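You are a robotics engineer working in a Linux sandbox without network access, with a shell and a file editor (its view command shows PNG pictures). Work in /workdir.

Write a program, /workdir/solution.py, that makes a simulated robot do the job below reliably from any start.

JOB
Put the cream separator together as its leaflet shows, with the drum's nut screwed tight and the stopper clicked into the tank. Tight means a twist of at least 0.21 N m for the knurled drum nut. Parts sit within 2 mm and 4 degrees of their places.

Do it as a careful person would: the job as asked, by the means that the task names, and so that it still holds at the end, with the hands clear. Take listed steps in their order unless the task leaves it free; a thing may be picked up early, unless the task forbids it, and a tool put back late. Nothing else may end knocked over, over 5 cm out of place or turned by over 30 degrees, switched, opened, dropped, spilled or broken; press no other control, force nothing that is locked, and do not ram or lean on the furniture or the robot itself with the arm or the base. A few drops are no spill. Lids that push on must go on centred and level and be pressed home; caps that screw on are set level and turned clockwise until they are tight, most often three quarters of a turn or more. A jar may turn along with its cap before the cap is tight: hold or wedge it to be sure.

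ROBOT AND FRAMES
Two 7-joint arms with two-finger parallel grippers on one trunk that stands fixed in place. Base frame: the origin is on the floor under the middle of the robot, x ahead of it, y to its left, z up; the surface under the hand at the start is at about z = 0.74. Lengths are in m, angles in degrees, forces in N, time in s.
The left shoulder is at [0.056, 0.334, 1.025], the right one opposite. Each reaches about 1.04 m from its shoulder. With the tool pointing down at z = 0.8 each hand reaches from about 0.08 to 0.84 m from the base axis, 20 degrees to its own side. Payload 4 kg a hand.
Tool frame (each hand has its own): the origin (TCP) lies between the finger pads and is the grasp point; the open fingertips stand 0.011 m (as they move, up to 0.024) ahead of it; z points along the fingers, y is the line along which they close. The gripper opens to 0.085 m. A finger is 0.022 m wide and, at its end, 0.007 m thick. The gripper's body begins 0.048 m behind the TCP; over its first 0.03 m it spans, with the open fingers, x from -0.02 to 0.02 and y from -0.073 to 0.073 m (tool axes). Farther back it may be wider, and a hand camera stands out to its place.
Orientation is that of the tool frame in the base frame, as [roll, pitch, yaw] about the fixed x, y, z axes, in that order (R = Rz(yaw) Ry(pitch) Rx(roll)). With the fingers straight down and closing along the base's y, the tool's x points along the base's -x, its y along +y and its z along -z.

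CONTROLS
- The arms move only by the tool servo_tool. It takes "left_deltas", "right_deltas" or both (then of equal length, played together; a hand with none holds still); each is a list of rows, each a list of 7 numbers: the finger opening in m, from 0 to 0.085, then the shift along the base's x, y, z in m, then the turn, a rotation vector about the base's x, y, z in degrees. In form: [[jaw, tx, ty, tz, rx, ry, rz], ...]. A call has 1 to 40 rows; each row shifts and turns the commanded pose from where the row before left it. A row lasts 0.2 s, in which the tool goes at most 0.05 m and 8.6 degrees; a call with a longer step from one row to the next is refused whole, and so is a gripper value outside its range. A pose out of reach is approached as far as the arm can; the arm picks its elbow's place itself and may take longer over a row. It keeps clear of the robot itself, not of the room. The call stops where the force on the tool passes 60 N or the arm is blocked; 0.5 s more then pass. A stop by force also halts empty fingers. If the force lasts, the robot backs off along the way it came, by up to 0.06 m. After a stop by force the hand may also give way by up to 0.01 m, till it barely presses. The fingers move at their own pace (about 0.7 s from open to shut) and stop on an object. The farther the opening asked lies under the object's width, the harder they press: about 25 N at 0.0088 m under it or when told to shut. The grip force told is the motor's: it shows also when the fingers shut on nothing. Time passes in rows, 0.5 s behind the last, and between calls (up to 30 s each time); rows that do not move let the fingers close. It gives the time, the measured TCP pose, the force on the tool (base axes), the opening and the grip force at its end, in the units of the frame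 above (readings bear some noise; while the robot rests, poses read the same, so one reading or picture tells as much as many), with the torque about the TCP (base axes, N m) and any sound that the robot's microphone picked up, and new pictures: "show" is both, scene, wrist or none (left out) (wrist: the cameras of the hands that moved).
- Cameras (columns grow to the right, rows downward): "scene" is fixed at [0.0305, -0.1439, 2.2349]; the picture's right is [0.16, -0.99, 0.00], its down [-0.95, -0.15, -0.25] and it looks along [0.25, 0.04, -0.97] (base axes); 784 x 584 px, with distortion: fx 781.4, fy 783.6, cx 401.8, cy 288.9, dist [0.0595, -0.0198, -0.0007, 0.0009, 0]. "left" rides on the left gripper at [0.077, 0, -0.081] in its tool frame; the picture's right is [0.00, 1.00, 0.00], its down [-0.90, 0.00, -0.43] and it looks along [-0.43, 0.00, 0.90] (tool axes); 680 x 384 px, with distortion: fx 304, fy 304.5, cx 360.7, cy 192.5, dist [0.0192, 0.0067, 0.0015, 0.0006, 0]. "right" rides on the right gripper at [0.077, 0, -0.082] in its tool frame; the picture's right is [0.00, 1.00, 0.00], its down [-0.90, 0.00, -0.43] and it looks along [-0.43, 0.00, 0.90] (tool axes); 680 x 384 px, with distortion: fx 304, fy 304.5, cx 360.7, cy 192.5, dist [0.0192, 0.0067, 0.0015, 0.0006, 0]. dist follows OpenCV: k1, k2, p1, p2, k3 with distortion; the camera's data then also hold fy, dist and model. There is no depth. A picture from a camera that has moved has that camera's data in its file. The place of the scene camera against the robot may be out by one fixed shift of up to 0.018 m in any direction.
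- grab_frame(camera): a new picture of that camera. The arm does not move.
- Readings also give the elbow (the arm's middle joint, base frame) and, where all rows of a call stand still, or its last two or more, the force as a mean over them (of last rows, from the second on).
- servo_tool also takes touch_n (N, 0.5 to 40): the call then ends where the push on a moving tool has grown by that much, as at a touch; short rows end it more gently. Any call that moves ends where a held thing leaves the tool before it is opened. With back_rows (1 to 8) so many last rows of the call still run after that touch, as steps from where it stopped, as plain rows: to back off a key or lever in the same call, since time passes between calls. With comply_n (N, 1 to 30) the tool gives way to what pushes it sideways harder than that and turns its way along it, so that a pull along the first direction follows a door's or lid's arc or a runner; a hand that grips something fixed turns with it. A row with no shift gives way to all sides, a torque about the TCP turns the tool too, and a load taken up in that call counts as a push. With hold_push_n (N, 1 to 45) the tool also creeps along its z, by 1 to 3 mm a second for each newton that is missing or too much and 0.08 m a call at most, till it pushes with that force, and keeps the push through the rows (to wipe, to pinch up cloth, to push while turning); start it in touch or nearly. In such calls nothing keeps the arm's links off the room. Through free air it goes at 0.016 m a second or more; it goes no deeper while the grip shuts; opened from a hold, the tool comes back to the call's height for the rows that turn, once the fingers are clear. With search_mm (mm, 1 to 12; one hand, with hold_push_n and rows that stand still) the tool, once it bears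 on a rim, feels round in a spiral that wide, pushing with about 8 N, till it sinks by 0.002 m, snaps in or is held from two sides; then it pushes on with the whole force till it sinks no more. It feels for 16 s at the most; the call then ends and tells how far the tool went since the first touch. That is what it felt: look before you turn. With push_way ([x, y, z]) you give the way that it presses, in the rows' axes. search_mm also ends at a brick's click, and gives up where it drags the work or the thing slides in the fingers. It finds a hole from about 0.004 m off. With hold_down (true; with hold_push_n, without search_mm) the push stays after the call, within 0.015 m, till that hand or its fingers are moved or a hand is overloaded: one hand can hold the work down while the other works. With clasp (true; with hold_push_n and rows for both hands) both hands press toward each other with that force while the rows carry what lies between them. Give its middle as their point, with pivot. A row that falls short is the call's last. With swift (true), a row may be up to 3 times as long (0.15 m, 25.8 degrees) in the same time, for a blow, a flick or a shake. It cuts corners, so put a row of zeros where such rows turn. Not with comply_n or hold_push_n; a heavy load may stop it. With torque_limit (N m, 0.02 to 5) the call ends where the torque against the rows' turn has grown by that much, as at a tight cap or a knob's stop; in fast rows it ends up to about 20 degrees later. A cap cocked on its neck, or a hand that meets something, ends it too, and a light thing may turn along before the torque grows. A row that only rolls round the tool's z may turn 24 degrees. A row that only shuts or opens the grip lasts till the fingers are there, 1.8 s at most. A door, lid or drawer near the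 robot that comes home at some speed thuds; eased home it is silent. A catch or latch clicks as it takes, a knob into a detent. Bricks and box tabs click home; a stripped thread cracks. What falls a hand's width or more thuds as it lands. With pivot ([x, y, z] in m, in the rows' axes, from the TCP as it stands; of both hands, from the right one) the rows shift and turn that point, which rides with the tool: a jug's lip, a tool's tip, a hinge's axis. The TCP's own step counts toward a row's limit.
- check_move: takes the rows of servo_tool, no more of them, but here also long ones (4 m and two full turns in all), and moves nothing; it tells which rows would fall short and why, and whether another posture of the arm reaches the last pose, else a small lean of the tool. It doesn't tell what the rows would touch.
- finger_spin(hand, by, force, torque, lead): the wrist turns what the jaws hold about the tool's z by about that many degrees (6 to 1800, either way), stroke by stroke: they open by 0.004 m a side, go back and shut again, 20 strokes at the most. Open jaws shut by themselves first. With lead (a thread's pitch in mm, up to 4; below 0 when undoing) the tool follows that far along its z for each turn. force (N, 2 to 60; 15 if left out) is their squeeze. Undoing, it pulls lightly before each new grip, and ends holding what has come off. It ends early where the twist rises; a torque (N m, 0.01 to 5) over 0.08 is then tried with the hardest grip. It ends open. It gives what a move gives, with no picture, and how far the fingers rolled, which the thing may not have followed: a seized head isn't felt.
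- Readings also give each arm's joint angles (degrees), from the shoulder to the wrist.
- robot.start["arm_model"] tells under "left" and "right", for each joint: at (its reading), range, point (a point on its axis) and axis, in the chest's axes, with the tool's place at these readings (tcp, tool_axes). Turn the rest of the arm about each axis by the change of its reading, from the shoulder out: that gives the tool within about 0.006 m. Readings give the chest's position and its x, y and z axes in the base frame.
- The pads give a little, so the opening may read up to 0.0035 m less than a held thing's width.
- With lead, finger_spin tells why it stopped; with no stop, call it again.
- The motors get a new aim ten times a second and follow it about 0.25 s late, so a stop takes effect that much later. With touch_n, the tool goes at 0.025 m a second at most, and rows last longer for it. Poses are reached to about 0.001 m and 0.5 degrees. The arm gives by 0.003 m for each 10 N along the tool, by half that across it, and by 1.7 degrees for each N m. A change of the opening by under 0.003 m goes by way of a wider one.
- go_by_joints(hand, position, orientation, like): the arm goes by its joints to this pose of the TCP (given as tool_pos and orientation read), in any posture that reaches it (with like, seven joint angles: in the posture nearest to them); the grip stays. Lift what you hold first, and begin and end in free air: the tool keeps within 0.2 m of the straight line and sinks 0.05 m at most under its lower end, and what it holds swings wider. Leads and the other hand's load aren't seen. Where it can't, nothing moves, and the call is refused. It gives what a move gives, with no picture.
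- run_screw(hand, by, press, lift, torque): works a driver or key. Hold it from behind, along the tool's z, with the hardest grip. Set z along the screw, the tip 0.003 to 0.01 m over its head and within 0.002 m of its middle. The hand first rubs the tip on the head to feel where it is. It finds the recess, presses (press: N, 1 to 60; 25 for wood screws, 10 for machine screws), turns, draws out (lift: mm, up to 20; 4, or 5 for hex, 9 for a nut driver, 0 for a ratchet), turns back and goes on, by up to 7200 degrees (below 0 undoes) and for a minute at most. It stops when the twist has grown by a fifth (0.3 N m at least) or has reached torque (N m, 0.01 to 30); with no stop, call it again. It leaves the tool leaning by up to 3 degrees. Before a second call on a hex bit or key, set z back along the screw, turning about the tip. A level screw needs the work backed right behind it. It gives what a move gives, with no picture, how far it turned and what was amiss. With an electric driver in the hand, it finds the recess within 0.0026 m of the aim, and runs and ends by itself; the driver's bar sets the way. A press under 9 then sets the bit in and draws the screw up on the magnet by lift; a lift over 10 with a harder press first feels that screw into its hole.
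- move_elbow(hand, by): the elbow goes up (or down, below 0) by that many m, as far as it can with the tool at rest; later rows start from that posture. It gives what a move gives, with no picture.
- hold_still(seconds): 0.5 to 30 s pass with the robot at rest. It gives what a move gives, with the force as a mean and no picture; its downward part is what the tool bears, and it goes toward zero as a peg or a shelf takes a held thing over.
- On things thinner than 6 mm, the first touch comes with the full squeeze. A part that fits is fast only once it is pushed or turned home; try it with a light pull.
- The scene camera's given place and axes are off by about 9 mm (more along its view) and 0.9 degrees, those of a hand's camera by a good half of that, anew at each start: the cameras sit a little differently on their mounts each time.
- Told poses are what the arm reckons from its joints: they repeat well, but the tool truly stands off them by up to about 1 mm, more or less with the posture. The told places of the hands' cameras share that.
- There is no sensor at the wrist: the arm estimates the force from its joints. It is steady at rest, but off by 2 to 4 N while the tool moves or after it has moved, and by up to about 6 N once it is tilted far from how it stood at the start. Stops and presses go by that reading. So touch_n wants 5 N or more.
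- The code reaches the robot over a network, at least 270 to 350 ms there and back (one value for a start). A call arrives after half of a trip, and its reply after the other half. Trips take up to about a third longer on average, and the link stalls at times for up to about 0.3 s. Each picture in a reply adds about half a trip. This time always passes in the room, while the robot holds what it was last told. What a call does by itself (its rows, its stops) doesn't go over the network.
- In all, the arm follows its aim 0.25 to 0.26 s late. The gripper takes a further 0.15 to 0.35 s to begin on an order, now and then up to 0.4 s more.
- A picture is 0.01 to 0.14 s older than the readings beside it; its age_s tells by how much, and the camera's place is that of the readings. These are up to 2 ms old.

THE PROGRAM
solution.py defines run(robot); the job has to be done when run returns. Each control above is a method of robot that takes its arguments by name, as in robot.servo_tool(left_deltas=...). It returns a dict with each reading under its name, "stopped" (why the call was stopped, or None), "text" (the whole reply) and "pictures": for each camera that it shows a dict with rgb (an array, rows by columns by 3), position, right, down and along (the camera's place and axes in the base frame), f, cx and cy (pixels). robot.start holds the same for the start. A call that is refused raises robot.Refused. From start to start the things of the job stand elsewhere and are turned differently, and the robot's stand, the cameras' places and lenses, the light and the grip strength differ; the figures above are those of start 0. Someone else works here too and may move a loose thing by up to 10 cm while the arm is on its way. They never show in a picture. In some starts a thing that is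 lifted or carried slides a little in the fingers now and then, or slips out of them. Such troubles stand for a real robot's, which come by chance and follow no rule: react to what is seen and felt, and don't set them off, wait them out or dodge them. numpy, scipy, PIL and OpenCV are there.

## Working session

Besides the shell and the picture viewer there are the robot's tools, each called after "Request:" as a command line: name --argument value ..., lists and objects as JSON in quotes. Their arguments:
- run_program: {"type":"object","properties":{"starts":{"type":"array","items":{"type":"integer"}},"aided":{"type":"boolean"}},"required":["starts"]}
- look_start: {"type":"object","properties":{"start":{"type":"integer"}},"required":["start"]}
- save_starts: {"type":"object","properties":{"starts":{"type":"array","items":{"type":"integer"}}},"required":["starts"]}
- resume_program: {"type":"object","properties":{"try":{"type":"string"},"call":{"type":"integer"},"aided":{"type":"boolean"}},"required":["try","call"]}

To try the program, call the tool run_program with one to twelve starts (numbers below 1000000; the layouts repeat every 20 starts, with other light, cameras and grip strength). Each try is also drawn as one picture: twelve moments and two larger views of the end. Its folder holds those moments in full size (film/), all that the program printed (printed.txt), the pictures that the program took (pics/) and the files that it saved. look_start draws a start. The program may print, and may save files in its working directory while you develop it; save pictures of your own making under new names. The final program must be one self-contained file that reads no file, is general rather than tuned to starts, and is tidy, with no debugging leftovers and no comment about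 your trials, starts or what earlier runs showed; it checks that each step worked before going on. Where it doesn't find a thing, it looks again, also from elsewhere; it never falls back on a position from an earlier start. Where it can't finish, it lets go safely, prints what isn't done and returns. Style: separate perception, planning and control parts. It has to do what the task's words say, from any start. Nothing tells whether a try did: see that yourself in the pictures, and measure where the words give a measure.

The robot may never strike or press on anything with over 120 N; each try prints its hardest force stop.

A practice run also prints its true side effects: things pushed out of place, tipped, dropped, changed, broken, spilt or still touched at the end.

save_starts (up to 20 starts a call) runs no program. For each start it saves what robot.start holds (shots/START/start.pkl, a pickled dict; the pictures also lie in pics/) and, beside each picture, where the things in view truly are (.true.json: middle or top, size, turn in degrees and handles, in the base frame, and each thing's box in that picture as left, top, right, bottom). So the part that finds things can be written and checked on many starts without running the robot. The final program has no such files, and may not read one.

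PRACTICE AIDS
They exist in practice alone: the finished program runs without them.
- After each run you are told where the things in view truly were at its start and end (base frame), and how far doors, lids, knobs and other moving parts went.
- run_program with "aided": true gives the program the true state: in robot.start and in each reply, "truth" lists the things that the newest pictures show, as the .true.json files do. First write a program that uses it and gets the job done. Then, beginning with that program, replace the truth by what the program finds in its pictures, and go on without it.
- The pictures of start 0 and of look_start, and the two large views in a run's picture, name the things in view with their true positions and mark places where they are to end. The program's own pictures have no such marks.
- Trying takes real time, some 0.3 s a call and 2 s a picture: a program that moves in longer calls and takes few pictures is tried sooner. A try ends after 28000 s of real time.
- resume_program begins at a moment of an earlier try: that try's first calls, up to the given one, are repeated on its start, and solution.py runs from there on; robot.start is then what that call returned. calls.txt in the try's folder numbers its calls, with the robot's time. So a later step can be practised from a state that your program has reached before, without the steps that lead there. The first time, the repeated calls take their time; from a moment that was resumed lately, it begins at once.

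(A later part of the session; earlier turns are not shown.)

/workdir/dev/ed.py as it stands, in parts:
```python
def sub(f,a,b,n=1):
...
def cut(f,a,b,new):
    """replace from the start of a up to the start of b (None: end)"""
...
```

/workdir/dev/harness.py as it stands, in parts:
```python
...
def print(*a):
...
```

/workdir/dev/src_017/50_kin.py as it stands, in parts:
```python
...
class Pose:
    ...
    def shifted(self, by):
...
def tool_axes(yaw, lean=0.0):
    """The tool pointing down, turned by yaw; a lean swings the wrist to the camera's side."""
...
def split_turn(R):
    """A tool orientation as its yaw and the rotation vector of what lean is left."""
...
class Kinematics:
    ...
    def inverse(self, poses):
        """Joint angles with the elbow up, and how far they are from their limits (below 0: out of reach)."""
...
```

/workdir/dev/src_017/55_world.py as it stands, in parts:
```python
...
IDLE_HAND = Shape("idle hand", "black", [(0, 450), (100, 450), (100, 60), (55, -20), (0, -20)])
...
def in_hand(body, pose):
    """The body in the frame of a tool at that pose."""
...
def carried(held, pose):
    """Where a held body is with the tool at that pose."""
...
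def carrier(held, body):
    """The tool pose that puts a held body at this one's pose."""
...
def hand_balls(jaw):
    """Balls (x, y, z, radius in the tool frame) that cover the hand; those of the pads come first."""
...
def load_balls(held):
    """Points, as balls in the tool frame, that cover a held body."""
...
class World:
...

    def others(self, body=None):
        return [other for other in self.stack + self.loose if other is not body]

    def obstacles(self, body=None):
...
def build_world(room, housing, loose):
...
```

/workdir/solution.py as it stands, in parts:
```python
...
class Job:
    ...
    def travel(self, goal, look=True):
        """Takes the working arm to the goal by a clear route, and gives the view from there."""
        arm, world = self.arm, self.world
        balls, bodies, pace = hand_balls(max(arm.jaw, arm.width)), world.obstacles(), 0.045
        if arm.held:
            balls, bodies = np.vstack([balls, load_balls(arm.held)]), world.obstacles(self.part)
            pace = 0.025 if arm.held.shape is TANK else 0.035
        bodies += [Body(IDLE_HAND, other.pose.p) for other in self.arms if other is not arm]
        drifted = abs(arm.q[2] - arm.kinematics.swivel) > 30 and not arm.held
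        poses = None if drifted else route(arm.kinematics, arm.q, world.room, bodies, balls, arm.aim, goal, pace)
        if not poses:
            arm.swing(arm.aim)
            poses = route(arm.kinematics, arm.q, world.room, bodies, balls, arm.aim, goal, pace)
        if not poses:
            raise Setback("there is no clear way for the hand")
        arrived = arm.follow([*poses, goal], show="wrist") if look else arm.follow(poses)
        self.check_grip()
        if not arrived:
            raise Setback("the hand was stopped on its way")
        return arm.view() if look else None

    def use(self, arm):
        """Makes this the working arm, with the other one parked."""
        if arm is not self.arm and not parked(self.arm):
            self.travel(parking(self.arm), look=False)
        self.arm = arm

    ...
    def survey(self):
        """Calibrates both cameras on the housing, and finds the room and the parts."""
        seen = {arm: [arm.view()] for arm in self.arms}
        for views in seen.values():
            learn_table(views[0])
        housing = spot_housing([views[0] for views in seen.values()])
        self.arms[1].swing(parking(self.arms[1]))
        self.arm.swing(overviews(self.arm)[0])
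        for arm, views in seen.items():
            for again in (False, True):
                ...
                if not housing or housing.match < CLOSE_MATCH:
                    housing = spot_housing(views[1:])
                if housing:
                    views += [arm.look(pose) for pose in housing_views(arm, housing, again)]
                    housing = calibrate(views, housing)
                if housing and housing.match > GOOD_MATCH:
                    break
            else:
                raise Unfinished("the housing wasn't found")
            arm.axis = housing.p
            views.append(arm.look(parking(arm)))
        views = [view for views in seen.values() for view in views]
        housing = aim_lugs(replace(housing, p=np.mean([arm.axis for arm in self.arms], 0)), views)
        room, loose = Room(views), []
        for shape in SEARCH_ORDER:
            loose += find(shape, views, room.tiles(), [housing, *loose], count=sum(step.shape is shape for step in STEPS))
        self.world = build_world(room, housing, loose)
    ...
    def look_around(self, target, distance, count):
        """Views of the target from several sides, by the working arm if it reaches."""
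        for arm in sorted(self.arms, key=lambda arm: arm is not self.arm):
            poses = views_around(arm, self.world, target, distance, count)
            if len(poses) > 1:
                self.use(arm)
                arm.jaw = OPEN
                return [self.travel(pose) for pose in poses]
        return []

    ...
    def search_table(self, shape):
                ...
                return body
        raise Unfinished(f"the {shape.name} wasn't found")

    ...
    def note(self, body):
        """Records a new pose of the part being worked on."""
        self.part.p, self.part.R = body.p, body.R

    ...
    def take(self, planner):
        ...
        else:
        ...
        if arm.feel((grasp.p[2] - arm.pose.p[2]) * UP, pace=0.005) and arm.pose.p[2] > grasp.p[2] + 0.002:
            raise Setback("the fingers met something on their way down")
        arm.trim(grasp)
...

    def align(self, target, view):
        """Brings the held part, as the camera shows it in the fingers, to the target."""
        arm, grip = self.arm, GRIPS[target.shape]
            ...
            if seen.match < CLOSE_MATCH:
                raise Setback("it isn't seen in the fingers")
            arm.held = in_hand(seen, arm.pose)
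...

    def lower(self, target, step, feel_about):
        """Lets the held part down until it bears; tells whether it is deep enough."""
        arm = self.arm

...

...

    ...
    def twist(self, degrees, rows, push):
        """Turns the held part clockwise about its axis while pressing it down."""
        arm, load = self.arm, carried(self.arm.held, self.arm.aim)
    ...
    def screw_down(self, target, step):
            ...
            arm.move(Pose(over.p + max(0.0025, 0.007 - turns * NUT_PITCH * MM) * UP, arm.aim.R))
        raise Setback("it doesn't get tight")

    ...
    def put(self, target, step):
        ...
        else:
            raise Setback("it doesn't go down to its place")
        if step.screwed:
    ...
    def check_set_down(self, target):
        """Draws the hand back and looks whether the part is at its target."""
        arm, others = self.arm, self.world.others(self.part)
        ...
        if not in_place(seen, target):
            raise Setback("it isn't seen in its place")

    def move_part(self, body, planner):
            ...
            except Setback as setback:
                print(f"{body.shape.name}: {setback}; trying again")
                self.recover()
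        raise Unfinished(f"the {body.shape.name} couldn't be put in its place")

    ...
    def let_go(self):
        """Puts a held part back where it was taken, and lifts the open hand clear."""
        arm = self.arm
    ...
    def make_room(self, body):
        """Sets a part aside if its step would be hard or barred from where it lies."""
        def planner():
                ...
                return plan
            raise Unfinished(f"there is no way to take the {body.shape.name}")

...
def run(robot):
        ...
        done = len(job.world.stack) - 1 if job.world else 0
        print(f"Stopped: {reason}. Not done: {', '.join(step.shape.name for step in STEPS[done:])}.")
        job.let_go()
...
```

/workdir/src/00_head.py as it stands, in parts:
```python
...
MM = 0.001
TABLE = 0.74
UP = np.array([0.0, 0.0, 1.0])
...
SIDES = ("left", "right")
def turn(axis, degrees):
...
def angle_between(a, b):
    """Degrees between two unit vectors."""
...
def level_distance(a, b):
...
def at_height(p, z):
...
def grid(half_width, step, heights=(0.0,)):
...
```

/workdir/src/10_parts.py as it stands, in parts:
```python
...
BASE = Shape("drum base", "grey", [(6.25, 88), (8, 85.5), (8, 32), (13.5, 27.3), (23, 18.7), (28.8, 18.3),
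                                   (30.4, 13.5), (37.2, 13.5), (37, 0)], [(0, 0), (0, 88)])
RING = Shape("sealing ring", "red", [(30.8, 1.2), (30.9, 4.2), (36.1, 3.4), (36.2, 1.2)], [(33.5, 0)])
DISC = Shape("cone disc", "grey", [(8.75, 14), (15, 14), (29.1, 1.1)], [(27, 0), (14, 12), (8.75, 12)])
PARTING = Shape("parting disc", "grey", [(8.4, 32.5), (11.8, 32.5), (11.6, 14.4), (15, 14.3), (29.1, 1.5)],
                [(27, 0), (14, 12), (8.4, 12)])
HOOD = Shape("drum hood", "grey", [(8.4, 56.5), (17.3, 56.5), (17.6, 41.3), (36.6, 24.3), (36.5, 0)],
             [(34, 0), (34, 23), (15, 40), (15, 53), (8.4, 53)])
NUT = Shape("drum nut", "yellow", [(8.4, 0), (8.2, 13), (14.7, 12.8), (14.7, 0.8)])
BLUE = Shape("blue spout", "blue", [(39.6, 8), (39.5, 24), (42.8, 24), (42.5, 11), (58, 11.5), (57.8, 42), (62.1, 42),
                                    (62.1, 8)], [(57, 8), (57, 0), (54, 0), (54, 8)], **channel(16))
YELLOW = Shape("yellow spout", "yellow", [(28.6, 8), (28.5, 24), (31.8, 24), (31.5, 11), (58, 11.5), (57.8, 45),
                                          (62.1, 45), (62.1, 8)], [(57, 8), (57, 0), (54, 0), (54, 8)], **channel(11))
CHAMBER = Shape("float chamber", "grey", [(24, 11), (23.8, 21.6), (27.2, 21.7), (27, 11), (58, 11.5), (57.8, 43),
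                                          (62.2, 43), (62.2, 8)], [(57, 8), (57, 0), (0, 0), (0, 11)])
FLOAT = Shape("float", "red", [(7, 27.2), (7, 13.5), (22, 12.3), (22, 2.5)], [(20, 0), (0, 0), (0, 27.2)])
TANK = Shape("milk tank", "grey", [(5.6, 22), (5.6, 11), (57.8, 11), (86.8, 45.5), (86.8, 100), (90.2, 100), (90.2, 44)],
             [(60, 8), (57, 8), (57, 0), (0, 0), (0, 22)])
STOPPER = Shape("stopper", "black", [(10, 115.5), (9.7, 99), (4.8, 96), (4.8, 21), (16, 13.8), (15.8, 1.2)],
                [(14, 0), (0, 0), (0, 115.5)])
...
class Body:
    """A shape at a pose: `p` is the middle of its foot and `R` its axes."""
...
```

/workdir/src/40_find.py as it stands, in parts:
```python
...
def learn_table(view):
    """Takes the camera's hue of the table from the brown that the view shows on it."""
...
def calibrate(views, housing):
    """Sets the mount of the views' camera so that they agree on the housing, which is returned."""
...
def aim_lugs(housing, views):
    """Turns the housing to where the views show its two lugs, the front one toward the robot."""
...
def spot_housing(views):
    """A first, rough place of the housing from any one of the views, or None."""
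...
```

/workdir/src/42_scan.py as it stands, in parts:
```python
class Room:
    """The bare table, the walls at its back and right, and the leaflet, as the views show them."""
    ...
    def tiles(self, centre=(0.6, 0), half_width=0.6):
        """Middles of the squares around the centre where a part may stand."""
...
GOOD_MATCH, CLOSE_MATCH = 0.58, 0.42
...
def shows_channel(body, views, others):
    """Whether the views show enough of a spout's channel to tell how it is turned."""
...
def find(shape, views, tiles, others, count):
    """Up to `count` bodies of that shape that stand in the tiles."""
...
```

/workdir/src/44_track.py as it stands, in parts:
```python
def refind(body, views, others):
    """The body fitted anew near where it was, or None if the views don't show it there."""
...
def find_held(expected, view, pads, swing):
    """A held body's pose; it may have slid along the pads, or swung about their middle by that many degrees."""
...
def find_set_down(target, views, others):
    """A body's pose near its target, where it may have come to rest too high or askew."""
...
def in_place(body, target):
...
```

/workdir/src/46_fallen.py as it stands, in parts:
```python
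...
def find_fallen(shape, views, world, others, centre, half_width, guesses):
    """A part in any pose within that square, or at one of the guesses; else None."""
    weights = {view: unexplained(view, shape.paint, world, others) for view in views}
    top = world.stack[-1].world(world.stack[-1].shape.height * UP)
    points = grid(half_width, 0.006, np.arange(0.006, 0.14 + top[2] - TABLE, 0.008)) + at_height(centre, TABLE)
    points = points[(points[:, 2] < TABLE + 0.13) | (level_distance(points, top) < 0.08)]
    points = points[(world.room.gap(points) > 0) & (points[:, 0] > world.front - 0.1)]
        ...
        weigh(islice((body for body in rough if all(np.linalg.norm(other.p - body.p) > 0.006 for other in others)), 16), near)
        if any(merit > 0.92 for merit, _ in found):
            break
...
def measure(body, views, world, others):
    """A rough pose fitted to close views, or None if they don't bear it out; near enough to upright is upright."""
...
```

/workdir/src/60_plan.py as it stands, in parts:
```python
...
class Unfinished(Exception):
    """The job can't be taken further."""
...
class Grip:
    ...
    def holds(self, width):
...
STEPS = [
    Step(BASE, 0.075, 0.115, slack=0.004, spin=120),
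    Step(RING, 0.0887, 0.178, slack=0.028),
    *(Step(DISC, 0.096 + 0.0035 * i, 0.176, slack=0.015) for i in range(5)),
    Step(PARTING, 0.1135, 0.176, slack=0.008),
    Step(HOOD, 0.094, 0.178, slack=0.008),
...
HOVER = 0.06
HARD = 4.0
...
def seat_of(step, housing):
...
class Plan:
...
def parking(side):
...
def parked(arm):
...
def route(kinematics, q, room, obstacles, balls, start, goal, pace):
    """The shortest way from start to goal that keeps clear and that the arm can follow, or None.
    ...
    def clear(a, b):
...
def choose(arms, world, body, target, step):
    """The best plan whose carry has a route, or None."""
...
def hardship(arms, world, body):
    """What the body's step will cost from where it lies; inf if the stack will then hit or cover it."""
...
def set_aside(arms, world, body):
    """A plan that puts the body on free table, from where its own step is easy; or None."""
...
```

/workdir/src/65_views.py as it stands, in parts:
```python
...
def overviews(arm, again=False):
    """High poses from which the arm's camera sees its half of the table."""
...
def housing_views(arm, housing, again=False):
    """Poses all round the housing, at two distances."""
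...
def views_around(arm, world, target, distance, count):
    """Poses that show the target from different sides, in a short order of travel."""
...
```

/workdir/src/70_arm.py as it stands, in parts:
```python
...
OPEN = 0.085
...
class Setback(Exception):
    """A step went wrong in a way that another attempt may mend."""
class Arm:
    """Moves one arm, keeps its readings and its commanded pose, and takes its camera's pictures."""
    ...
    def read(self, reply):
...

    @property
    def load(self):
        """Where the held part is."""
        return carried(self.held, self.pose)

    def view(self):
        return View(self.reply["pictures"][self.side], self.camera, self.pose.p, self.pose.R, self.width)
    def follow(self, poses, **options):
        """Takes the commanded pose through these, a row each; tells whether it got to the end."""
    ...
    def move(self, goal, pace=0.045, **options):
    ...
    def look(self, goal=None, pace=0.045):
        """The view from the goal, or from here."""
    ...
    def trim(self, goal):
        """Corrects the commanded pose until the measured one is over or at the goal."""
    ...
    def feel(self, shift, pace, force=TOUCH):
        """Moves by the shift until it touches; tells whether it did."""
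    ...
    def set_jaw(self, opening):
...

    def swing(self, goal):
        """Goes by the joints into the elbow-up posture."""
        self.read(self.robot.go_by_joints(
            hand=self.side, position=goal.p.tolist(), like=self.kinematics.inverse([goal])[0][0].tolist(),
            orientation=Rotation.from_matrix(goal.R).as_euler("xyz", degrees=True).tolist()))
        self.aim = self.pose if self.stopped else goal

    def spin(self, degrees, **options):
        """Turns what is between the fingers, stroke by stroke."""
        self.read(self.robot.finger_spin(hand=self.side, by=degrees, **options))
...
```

```bash
cd /workdir; export OMP_NUM_THREADS=1 OPENBLAS_NUM_THREADS=1
cat > /tmp/e.py <<'E'
exec(open('/workdir/dev/ed.py').read())
sub('src/46_fallen.py','if any(merit > 0.92 for merit, _ in found):','if any(merit > 0.92 and body.match > 0.68 for merit, body in found):')
cut('src/70_arm.py','    def swing(','    def spin(','''    def swing(self, goal):
        """Goes by the joints into the elbow-up posture, if the robot can."""
        with suppress(self.robot.Refused):
            self.read(self.robot.go_by_joints(
                hand=self.side, position=goal.p.tolist(), like=self.kinematics.inverse([goal])[0][0].tolist(),
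                orientation=Rotation.from_matrix(goal.R).as_euler("xyz", degrees=True).tolist()))
            self.aim = self.pose if self.stopped else goal

''')
E
python /tmp/e.py
cat > src/80_job.py <<'E'


# ----------------------------------------------------------------------------------------------
# Control: the job
# ----------------------------------------------------------------------------------------------

SEARCH_ORDER = (TANK, BLUE, YELLOW, CHAMBER, RING, FLOAT, NUT, STOPPER, HOOD, BASE, PARTING, DISC)
NUT_PITCH, NUT_TWIST = 1.5, 0.33
ATTEMPTS = 12


class Job:
    """`arm` is the working arm, `part` the body that it works on, and `fast` tells that this is screwed or clicked in."""

    def __init__(self, robot):
        self.arms = [Arm(robot, side) for side in SIDES]
        self.arm, self.world, self.part, self.fast = self.arms[0], None, None, False

    # Moving about

    def travel(self, goal, look=True):
        """Takes the working arm to the goal by a clear route, and gives the view from there."""
        arm, world = self.arm, self.world
        balls, bodies, pace = hand_balls(max(arm.jaw, arm.width)), world.obstacles(), 0.045
        if arm.held:
            balls, bodies = np.vstack([balls, load_balls(arm.held)]), world.obstacles(self.part)
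            pace = 0.025 if arm.held.shape is TANK else 0.035
        bodies += [Body(IDLE_HAND, other.pose.p) for other in self.arms if other is not arm]
        drifted = abs(arm.q[2] - arm.kinematics.swivel) > 30 and not arm.held
        poses = None if drifted else route(arm.kinematics, arm.q, world.room, bodies, balls, arm.aim, goal, pace)
        if not poses:
            arm.swing(arm.aim)
            poses = route(arm.kinematics, arm.q, world.room, bodies, balls, arm.aim, goal, pace)
        if not poses:
            raise Setback("there is no clear way for the hand")
        arrived = arm.follow([*poses, goal], show="wrist") if look else arm.follow(poses)
        self.check_grip()
        if not arrived:
            raise Setback("the hand was stopped on its way")
        return arm.view() if look else None

    def use(self, arm):
        """Makes this the working arm, with the other one parked."""
        if arm is not self.arm and not parked(self.arm):
            self.travel(parking(self.arm.sign), look=False)
        self.arm = arm

    def check_grip(self):
        arm = self.arm
        if arm.held and arm.width < arm.grip.shut + 0.0007:
            self.note(Body(self.part.shape, at_height(arm.load.middle, TABLE)))
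            arm.held = None
            raise Setback("it has slipped out of the fingers")
        if arm.held and not arm.grip.holds(arm.width):
            raise Setback("it sits badly in the fingers")

    # Looking

    def survey(self):
        """Calibrates both cameras on the housing, and finds the room and the parts."""
        seen = {arm: [arm.view()] for arm in self.arms}
        for views in seen.values():
            learn_table(views[0])
        housing = spot_housing([views[0] for views in seen.values()])
        self.arms[1].swing(parking(self.arms[1].sign))
        self.arm.swing(overviews(self.arm)[0])
        for arm, views in seen.items():
            for again in (False, True):
                views += [arm.look(pose) for pose in overviews(arm, again)]
                if not housing or housing.match < CLOSE_MATCH:
                    housing = spot_housing(views[1:])
                if housing:
                    views += [arm.look(pose) for pose in housing_views(arm, housing, again)]
                    housing = calibrate(views, housing)
                if housing and housing.match > GOOD_MATCH:
                    break
            else:
                raise Unfinished("the housing wasn't found")
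            arm.axis = housing.p
            views.append(arm.look(parking(arm.sign)))
        views = [view for views in seen.values() for view in views]
        housing = aim_lugs(replace(housing, p=np.mean([arm.axis for arm in self.arms], 0)), views)
        room, loose = Room(views), []
        for shape in SEARCH_ORDER:
            loose += find(shape, views, room.tiles(), [housing, *loose], sum(step.shape is shape for step in STEPS))
        self.world = build_world(room, housing, loose)
        for shape in SEARCH_ORDER:
            while sum(body.shape is shape for body in loose) < sum(step.shape is shape for step in STEPS):
                loose.append(self.search(shape))

    def views_from(self, arm, poses):
        """The views from those of the poses that the arm gets to."""
        self.use(arm)
        arm.jaw, views = OPEN, []
        for pose in poses:
            with suppress(Setback):
                views.append(self.travel(pose))
        return views

    def look_around(self, target, distance, count):
        """Views of the target from several sides, by the working arm if it reaches."""
        views = []
        for arm in sorted(self.arms, key=lambda arm: arm is not self.arm):
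            if len(views) < 2 and (poses := views_around(arm, self.world, target, distance, count)):
                views += self.views_from(arm, poses)
        return views

    def lookouts(self, near):
        """Sets of views with the squares that they cover: about that place, if there is one, then of the whole table."""
        if near is not None:
            top = self.world.top
            target = at_height(near, top[2] - 0.04 if level_distance(near, top) < 0.08 else TABLE + 0.02)
            yield self.look_around(target, 0.24, 3), near, 0.22
        for again in (False, True):
            arms = sorted(self.arms, key=lambda arm: arm is not self.arm)
            yield [view for arm in arms for view in self.views_from(arm, overviews(arm, again))], (0.6, 0), 0.55

    def search(self, shape, near=None, guesses=()):
        """Finds a part wherever and however it lies, and measures it from close by."""
        world, others = self.world, self.world.others(self.part)
        for views, centre, half_width in self.lookouts(near):
            if rough := find_fallen(shape, views, world, others, centre, half_width, guesses):
                if body := measure(rough, self.look_around(rough.middle, 0.11 + shape.span, 3) or views, world, others):
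                    return body
        raise Unfinished(f"the {shape.name} wasn't found")

    def note(self, body):
        """Records a new pose of the part being worked on."""
        self.part.p, self.part.R = body.p, body.R

    # Handling one part

    def reach(self, plan):
        """Brings the open hand over the part and looks; tells whether the part lies as the plan has it."""
        body = self.part
        self.use(plan.arm)
        self.arm.grip, self.arm.jaw = plan.grip, plan.grip.opening
        seen = refind(body, [self.travel(carrier(plan.held, body).shifted(HOVER * UP))], self.world.others(body))
        if not seen:
            raise Setback("it isn't where it was")
        moved = np.linalg.norm(seen.p - body.p) > 0.005
        self.note(seen)
        return not moved

    def grasp(self, plan):
        arm, grasp = self.arm, carrier(plan.held, self.part)
        arm.trim(grasp.shifted(HOVER * UP))
        if arm.feel((grasp.p[2] - arm.pose.p[2]) * UP, pace=0.005) and arm.pose.p[2] > grasp.p[2] + 0.002:
            raise Setback("the fingers met something on their way down")
        arm.trim(grasp)
        arm.set_jaw(plan.grip.shut)
        if not plan.grip.holds(arm.width):
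            raise Setback("the fingers didn't close on it")
        arm.held, self.fast = plan.held, False

    def lift(self):
        """Raises the held part; a nut on the spindle is undone first."""
        arm = self.arm
        if self.part.shape is NUT and level_distance(self.part.p, arm.axis) < 0.004:
            arm.spin(-1800, lead=-NUT_PITCH)
            if not arm.stopped:
                arm.spin(-900, lead=-NUT_PITCH)
            arm.set_jaw(arm.grip.shut)
        arm.move(arm.aim.shifted(HOVER * UP), pace=0.012)
        self.check_grip()

    def align(self, target, view):
        """Brings the held part, as the camera shows it in the fingers, to the target."""
        arm = self.arm
        for _ in range(4):
            seen = find_held(arm.load, view, arm.pose.p + arm.grip.ahead * arm.pose.R[:, 2], arm.grip.swing)
            if seen.match < CLOSE_MATCH:
                raise Setback("it isn't seen in the fingers")
            arm.held = in_hand(seen, arm.pose)
            arm.trim(carrier(arm.held, target))
            if np.linalg.norm(seen.p - target.p) < 0.003 and angle_between(seen.R[:, 2], target.R[:, 2]) < 2:
                return
            view = arm.look()
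            self.check_grip()

    def lower(self, target, step, feel_about):
        """Lets the held part down until it bears; tells whether it is deep enough."""
        arm = self.arm

        def height():
            return arm.load.p[2] - target.p[2]

        def sink():
            arm.feel(-(height() + 0.005) * UP, pace=0.003)
            self.check_grip()

        sink()
        resting = step.slack + 0.008 * (step.shape is BASE)
        if feel_about and height() > resting:
            arm.follow([arm.aim] * 3, hold_push_n=8, search_mm=4, push_way=[0, 0, -1])
            sink()
        if step.shape is BASE and height() < resting:
            for _ in range(round(step.spin / 24)):
                if height() > step.slack:
                    self.twist(24, 6, push=6)
        self.check_grip()
        return height() < step.slack

    def twist(self, degrees, rows, push):
        """Turns the held part clockwise about its axis while pressing it down."""
        arm, load = self.arm, carried(self.arm.held, self.arm.aim)
        poses = [carrier(arm.held, replace(load, R=turn("z", -degrees * (i + 1) / rows) @ load.R)) for i in range(rows)]
        arm.follow(poses, hold_push_n=push, push_way=[0, 0, -1])

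    def bring(self, plan):
        """Carries the held part over its target and lets it down there."""
        arm, over = self.arm, plan.over
        for attempt in range(4):
            self.align(over, self.travel(carrier(arm.held, over)))
            arm.sounds.clear()
            if self.lower(plan.target, plan.step, feel_about=attempt > 0):
                return
            arm.move(arm.aim.shifted((over.p[2] - arm.load.p[2]) * UP), pace=0.015)
        raise Setback("it doesn't go down to its place")

    def screw_down(self, plan):
        """Starts the nut on its thread, then turns it until the twist stops it twice running."""
        arm, stops = self.arm, 0
        self.twist(plan.step.spin, 19, push=4)
        centre = at_height(plan.target.p, carrier(arm.held, plan.target).p[2])
        self.note(plan.target)
        arm.held = None
        arm.set_jaw(plan.grip.opening)
        for turns in range(12):
            lead = max(0.0025, 0.008 - turns * NUT_PITCH * MM)
            arm.trim(Pose(centre + lead * UP, tool_axes(split_turn(arm.pose.R)[0])))
            arm.spin(360, force=15, torque=NUT_TWIST, lead=NUT_PITCH)
            stops = stops + 1 if arm.stopped else 0
            if stops == 2:
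                return
        raise Setback("it doesn't get tight")

    def click_in(self):
        """Presses the stopper until it has been heard to snap, or sits home under a firm push."""
        for force in (15, 25, 35):
            if not any("snap" in sound or "click" in sound for sound in self.arm.sounds):
                self.arm.feel(-0.012 * UP, pace=0.002, force=force)

    def put(self, plan):
        """Sets the gripped part at its target, makes it fast if the step wants that, and lets go."""
        arm, clicks = self.arm, plan.step is STEPS[-1]
        arm.sounds.clear()
        if not (clicks and in_place(self.part, plan.target)):
            self.lift()
            self.bring(plan)
        if plan.step.screwed:
            self.screw_down(plan)
        if clicks:
            self.click_in()
        self.note(plan.target)
        arm.held, self.fast = None, plan.step in STEPS
        arm.set_jaw(plan.grip.opening)

    def check_set_down(self, target):
        """Draws the hand back and looks whether the part is at its target."""
        arm, others = self.arm, self.world.others(self.part)
        views = [arm.look(arm.aim.shifted(HOVER * UP), pace=0.02)]
        seen = find_set_down(target, views, others)
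        unsure = target.shape.lines.size and not shows_channel(seen, views, others)
        if unsure or seen.match < CLOSE_MATCH or not in_place(seen, target):
            views += self.look_around(target.world(target.shape.height * UP), 0.12, 2)
            seen = find_set_down(target, views, others)
        if seen.match < CLOSE_MATCH or not in_place(seen, target):
            raise Setback("it isn't seen in its place")

    def let_go(self):
        """Puts a held part back where it was taken, and lifts the open hand clear."""
        arm = self.arm
        if arm.held:
            with suppress(Setback):
                self.travel(carrier(arm.held, self.part).shifted(HOVER * UP), look=False)
        if arm.held:
            arm.feel(-(arm.load.bottom - TABLE + 0.01) * UP, pace=0.004)
            self.note(arm.load)
            arm.held = None
        if arm.jaw < OPEN:
            arm.set_jaw(arm.grip.opening)
            arm.move(arm.aim.shifted(HOVER * UP), pace=0.02)

    def move_part(self, body, planner, guesses=()):
        """Moves the part for as long as the planner has a plan; after a setback it finds the part anew."""
        self.part, self.fast, unsure = body, False, False
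        for _ in range(ATTEMPTS):
            try:
                if unsure:
                    self.let_go()
                    self.note(self.search(body.shape, body.middle, guesses))
                plan, unsure = planner(), False
                if not plan:
                    return
                if plan.step in STEPS:
                    plan.target.p = at_height(plan.arm.axis, plan.target.p[2])
                if self.reach(plan):
                    self.grasp(plan)
                    self.put(plan)
                    unsure = plan.target.tilt > 1
                    if not unsure:
                        self.check_set_down(plan.target)
            except Setback as setback:
                print(f"{body.shape.name}: {setback}; trying again")
                unsure = True
        raise Unfinished(f"the {body.shape.name} couldn't be put in its place")

    # The steps

    def make_room(self, body):
        """Sets a part aside if its step would be hard or barred from where it lies."""
        def planner():
            return set_aside(self.arms, self.world, body) if hardship(self.arms, self.world, body) > HARD else None

        self.move_part(body, planner)

    def do_step(self, step):
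        world = self.world
        body = next(body for body in world.loose if body.shape is step.shape)
        seat = seat_of(step, world.stack[0])
        if step.shape is BLUE:
            for other in [other for other in world.loose if other.shape in (FLOAT, STOPPER)]:
                self.make_room(other)

        def planner():
            if in_place(body, seat) and (self.fast or step.shape not in (NUT, STOPPER)):
                return None
            plan = choose(self.arms, world, body, seat, step)
            if not plan or plan.cost > HARD:
                plan = set_aside(self.arms, world, body) or plan
            if not plan:
                raise Unfinished(f"there is no way to take the {body.shape.name}")
            return plan

        self.move_part(body, planner, [seat])
        world.loose.remove(body)
        world.stack.append(seat)

    def finish(self):
        """Leaves nothing in the hand, and the hand clear."""
        if self.world:
            self.let_go()
            with suppress(Setback):
                self.travel(parking(self.arm.sign), look=False)


def run(robot):
    job = Job(robot)
    try:
        job.survey()
        for step in STEPS:
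            job.do_step(step)
    except (Unfinished, Setback, robot.Refused) as reason:
        done = len(job.world.stack) - 1 if job.world else 0
        print(f"Stopped: {reason}. Not done: {', '.join(step.shape.name for step in STEPS[done:])}.")
    job.finish()
E
cat > /tmp/e.py <<'E'
exec(open('/workdir/dev/ed.py').read())
sub('src/55_world.py','''    def others(self''','''    @property
    def top(self):
        """The middle of the stack's top."""
        return max((body.world(body.shape.height * UP) for body in self.stack), key=lambda point: point[2])

    def others(self''')
sub('src/46_fallen.py','''    top = world.stack[-1].world(world.stack[-1].shape.height * UP)
    points = grid(half_width, 0.006, np.arange(0.006, 0.14 + top[2] - TABLE, 0.008))''','''    points = grid(half_width, 0.006, np.arange(0.006, world.top[2] + shape.span - TABLE + 0.03, 0.008))''')
sub('src/46_fallen.py','level_distance(points, top)','level_distance(points, world.top)')
E
python /tmp/e.py; python dev/t30.py 0 1 49 47 17
```

```text
17 65 34 cone disc NONE 0.5248629337545311
47 62 70 milk tank t26/27 [0.2 0.5 0.1] m0.56>0.81 bot739.9 19s 
49 60 42 parting disc t122/120 [-0.3 -0.2 -0.1] m0.75>0.69 bot739.3 9s 
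```

```bash
cd /workdir; wc -l src/*.py; ls dev runs | head -120
```

```text
   77 src/00_head.py
  127 src/10_parts.py
  127 src/20_view.py
  136 src/30_fit.py
   75 src/40_find.py
  181 src/42_scan.py
   46 src/44_track.py
   99 src/46_fallen.py
  107 src/50_kin.py
   92 src/55_world.py
  303 src/60_plan.py
   33 src/65_views.py
   99 src/70_arm.py
  357 src/80_job.py
 1859 total
dev:
base.py
build.sh
collect.py
dl.py
drops.py
ed.py
exp.py
g1.py
g2.py
g3.py
g4.py
g5.py
g6.py
geo.py
harness.py
kin.py
lg.sh
lib.py
lib0.py
mont.py
src_016
src_017
sv.py
t1.py
t10.py
t11.py
t12.py
t13.py
t14.py
t15.py
t16.py
t2.py
t20.py
t21.py
t22.py
t23.py
t24.py
t25.py
t26.py
t26s.py
t27.py
t28.py
t3.py
t30.py
t31.py
t32.py
t4.py
t5.py
t6.py
t7.py
t8.py
t9.py

runs:
002_start5
003_start0
004_start0
005_start0
006_start0
007_start0
008_start0
009_start0
010_start0
011_start0
012_start0
013_start21
013_start22
013_start23
013_start25
014_start40
014_start44
014_start46
014_start47
014_start48
014_start49
014_start50
014_start51
014_start52
014_start53
014_start54
014_start55
015_start46
015_start48
016_start16
016_start17
016_start18
016_start19
016_start40
016_start41
016_start42
016_start43
017_start60
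017_start61
017_start62
017_start63
017_start64
017_start65
017_start66
017_start67
```

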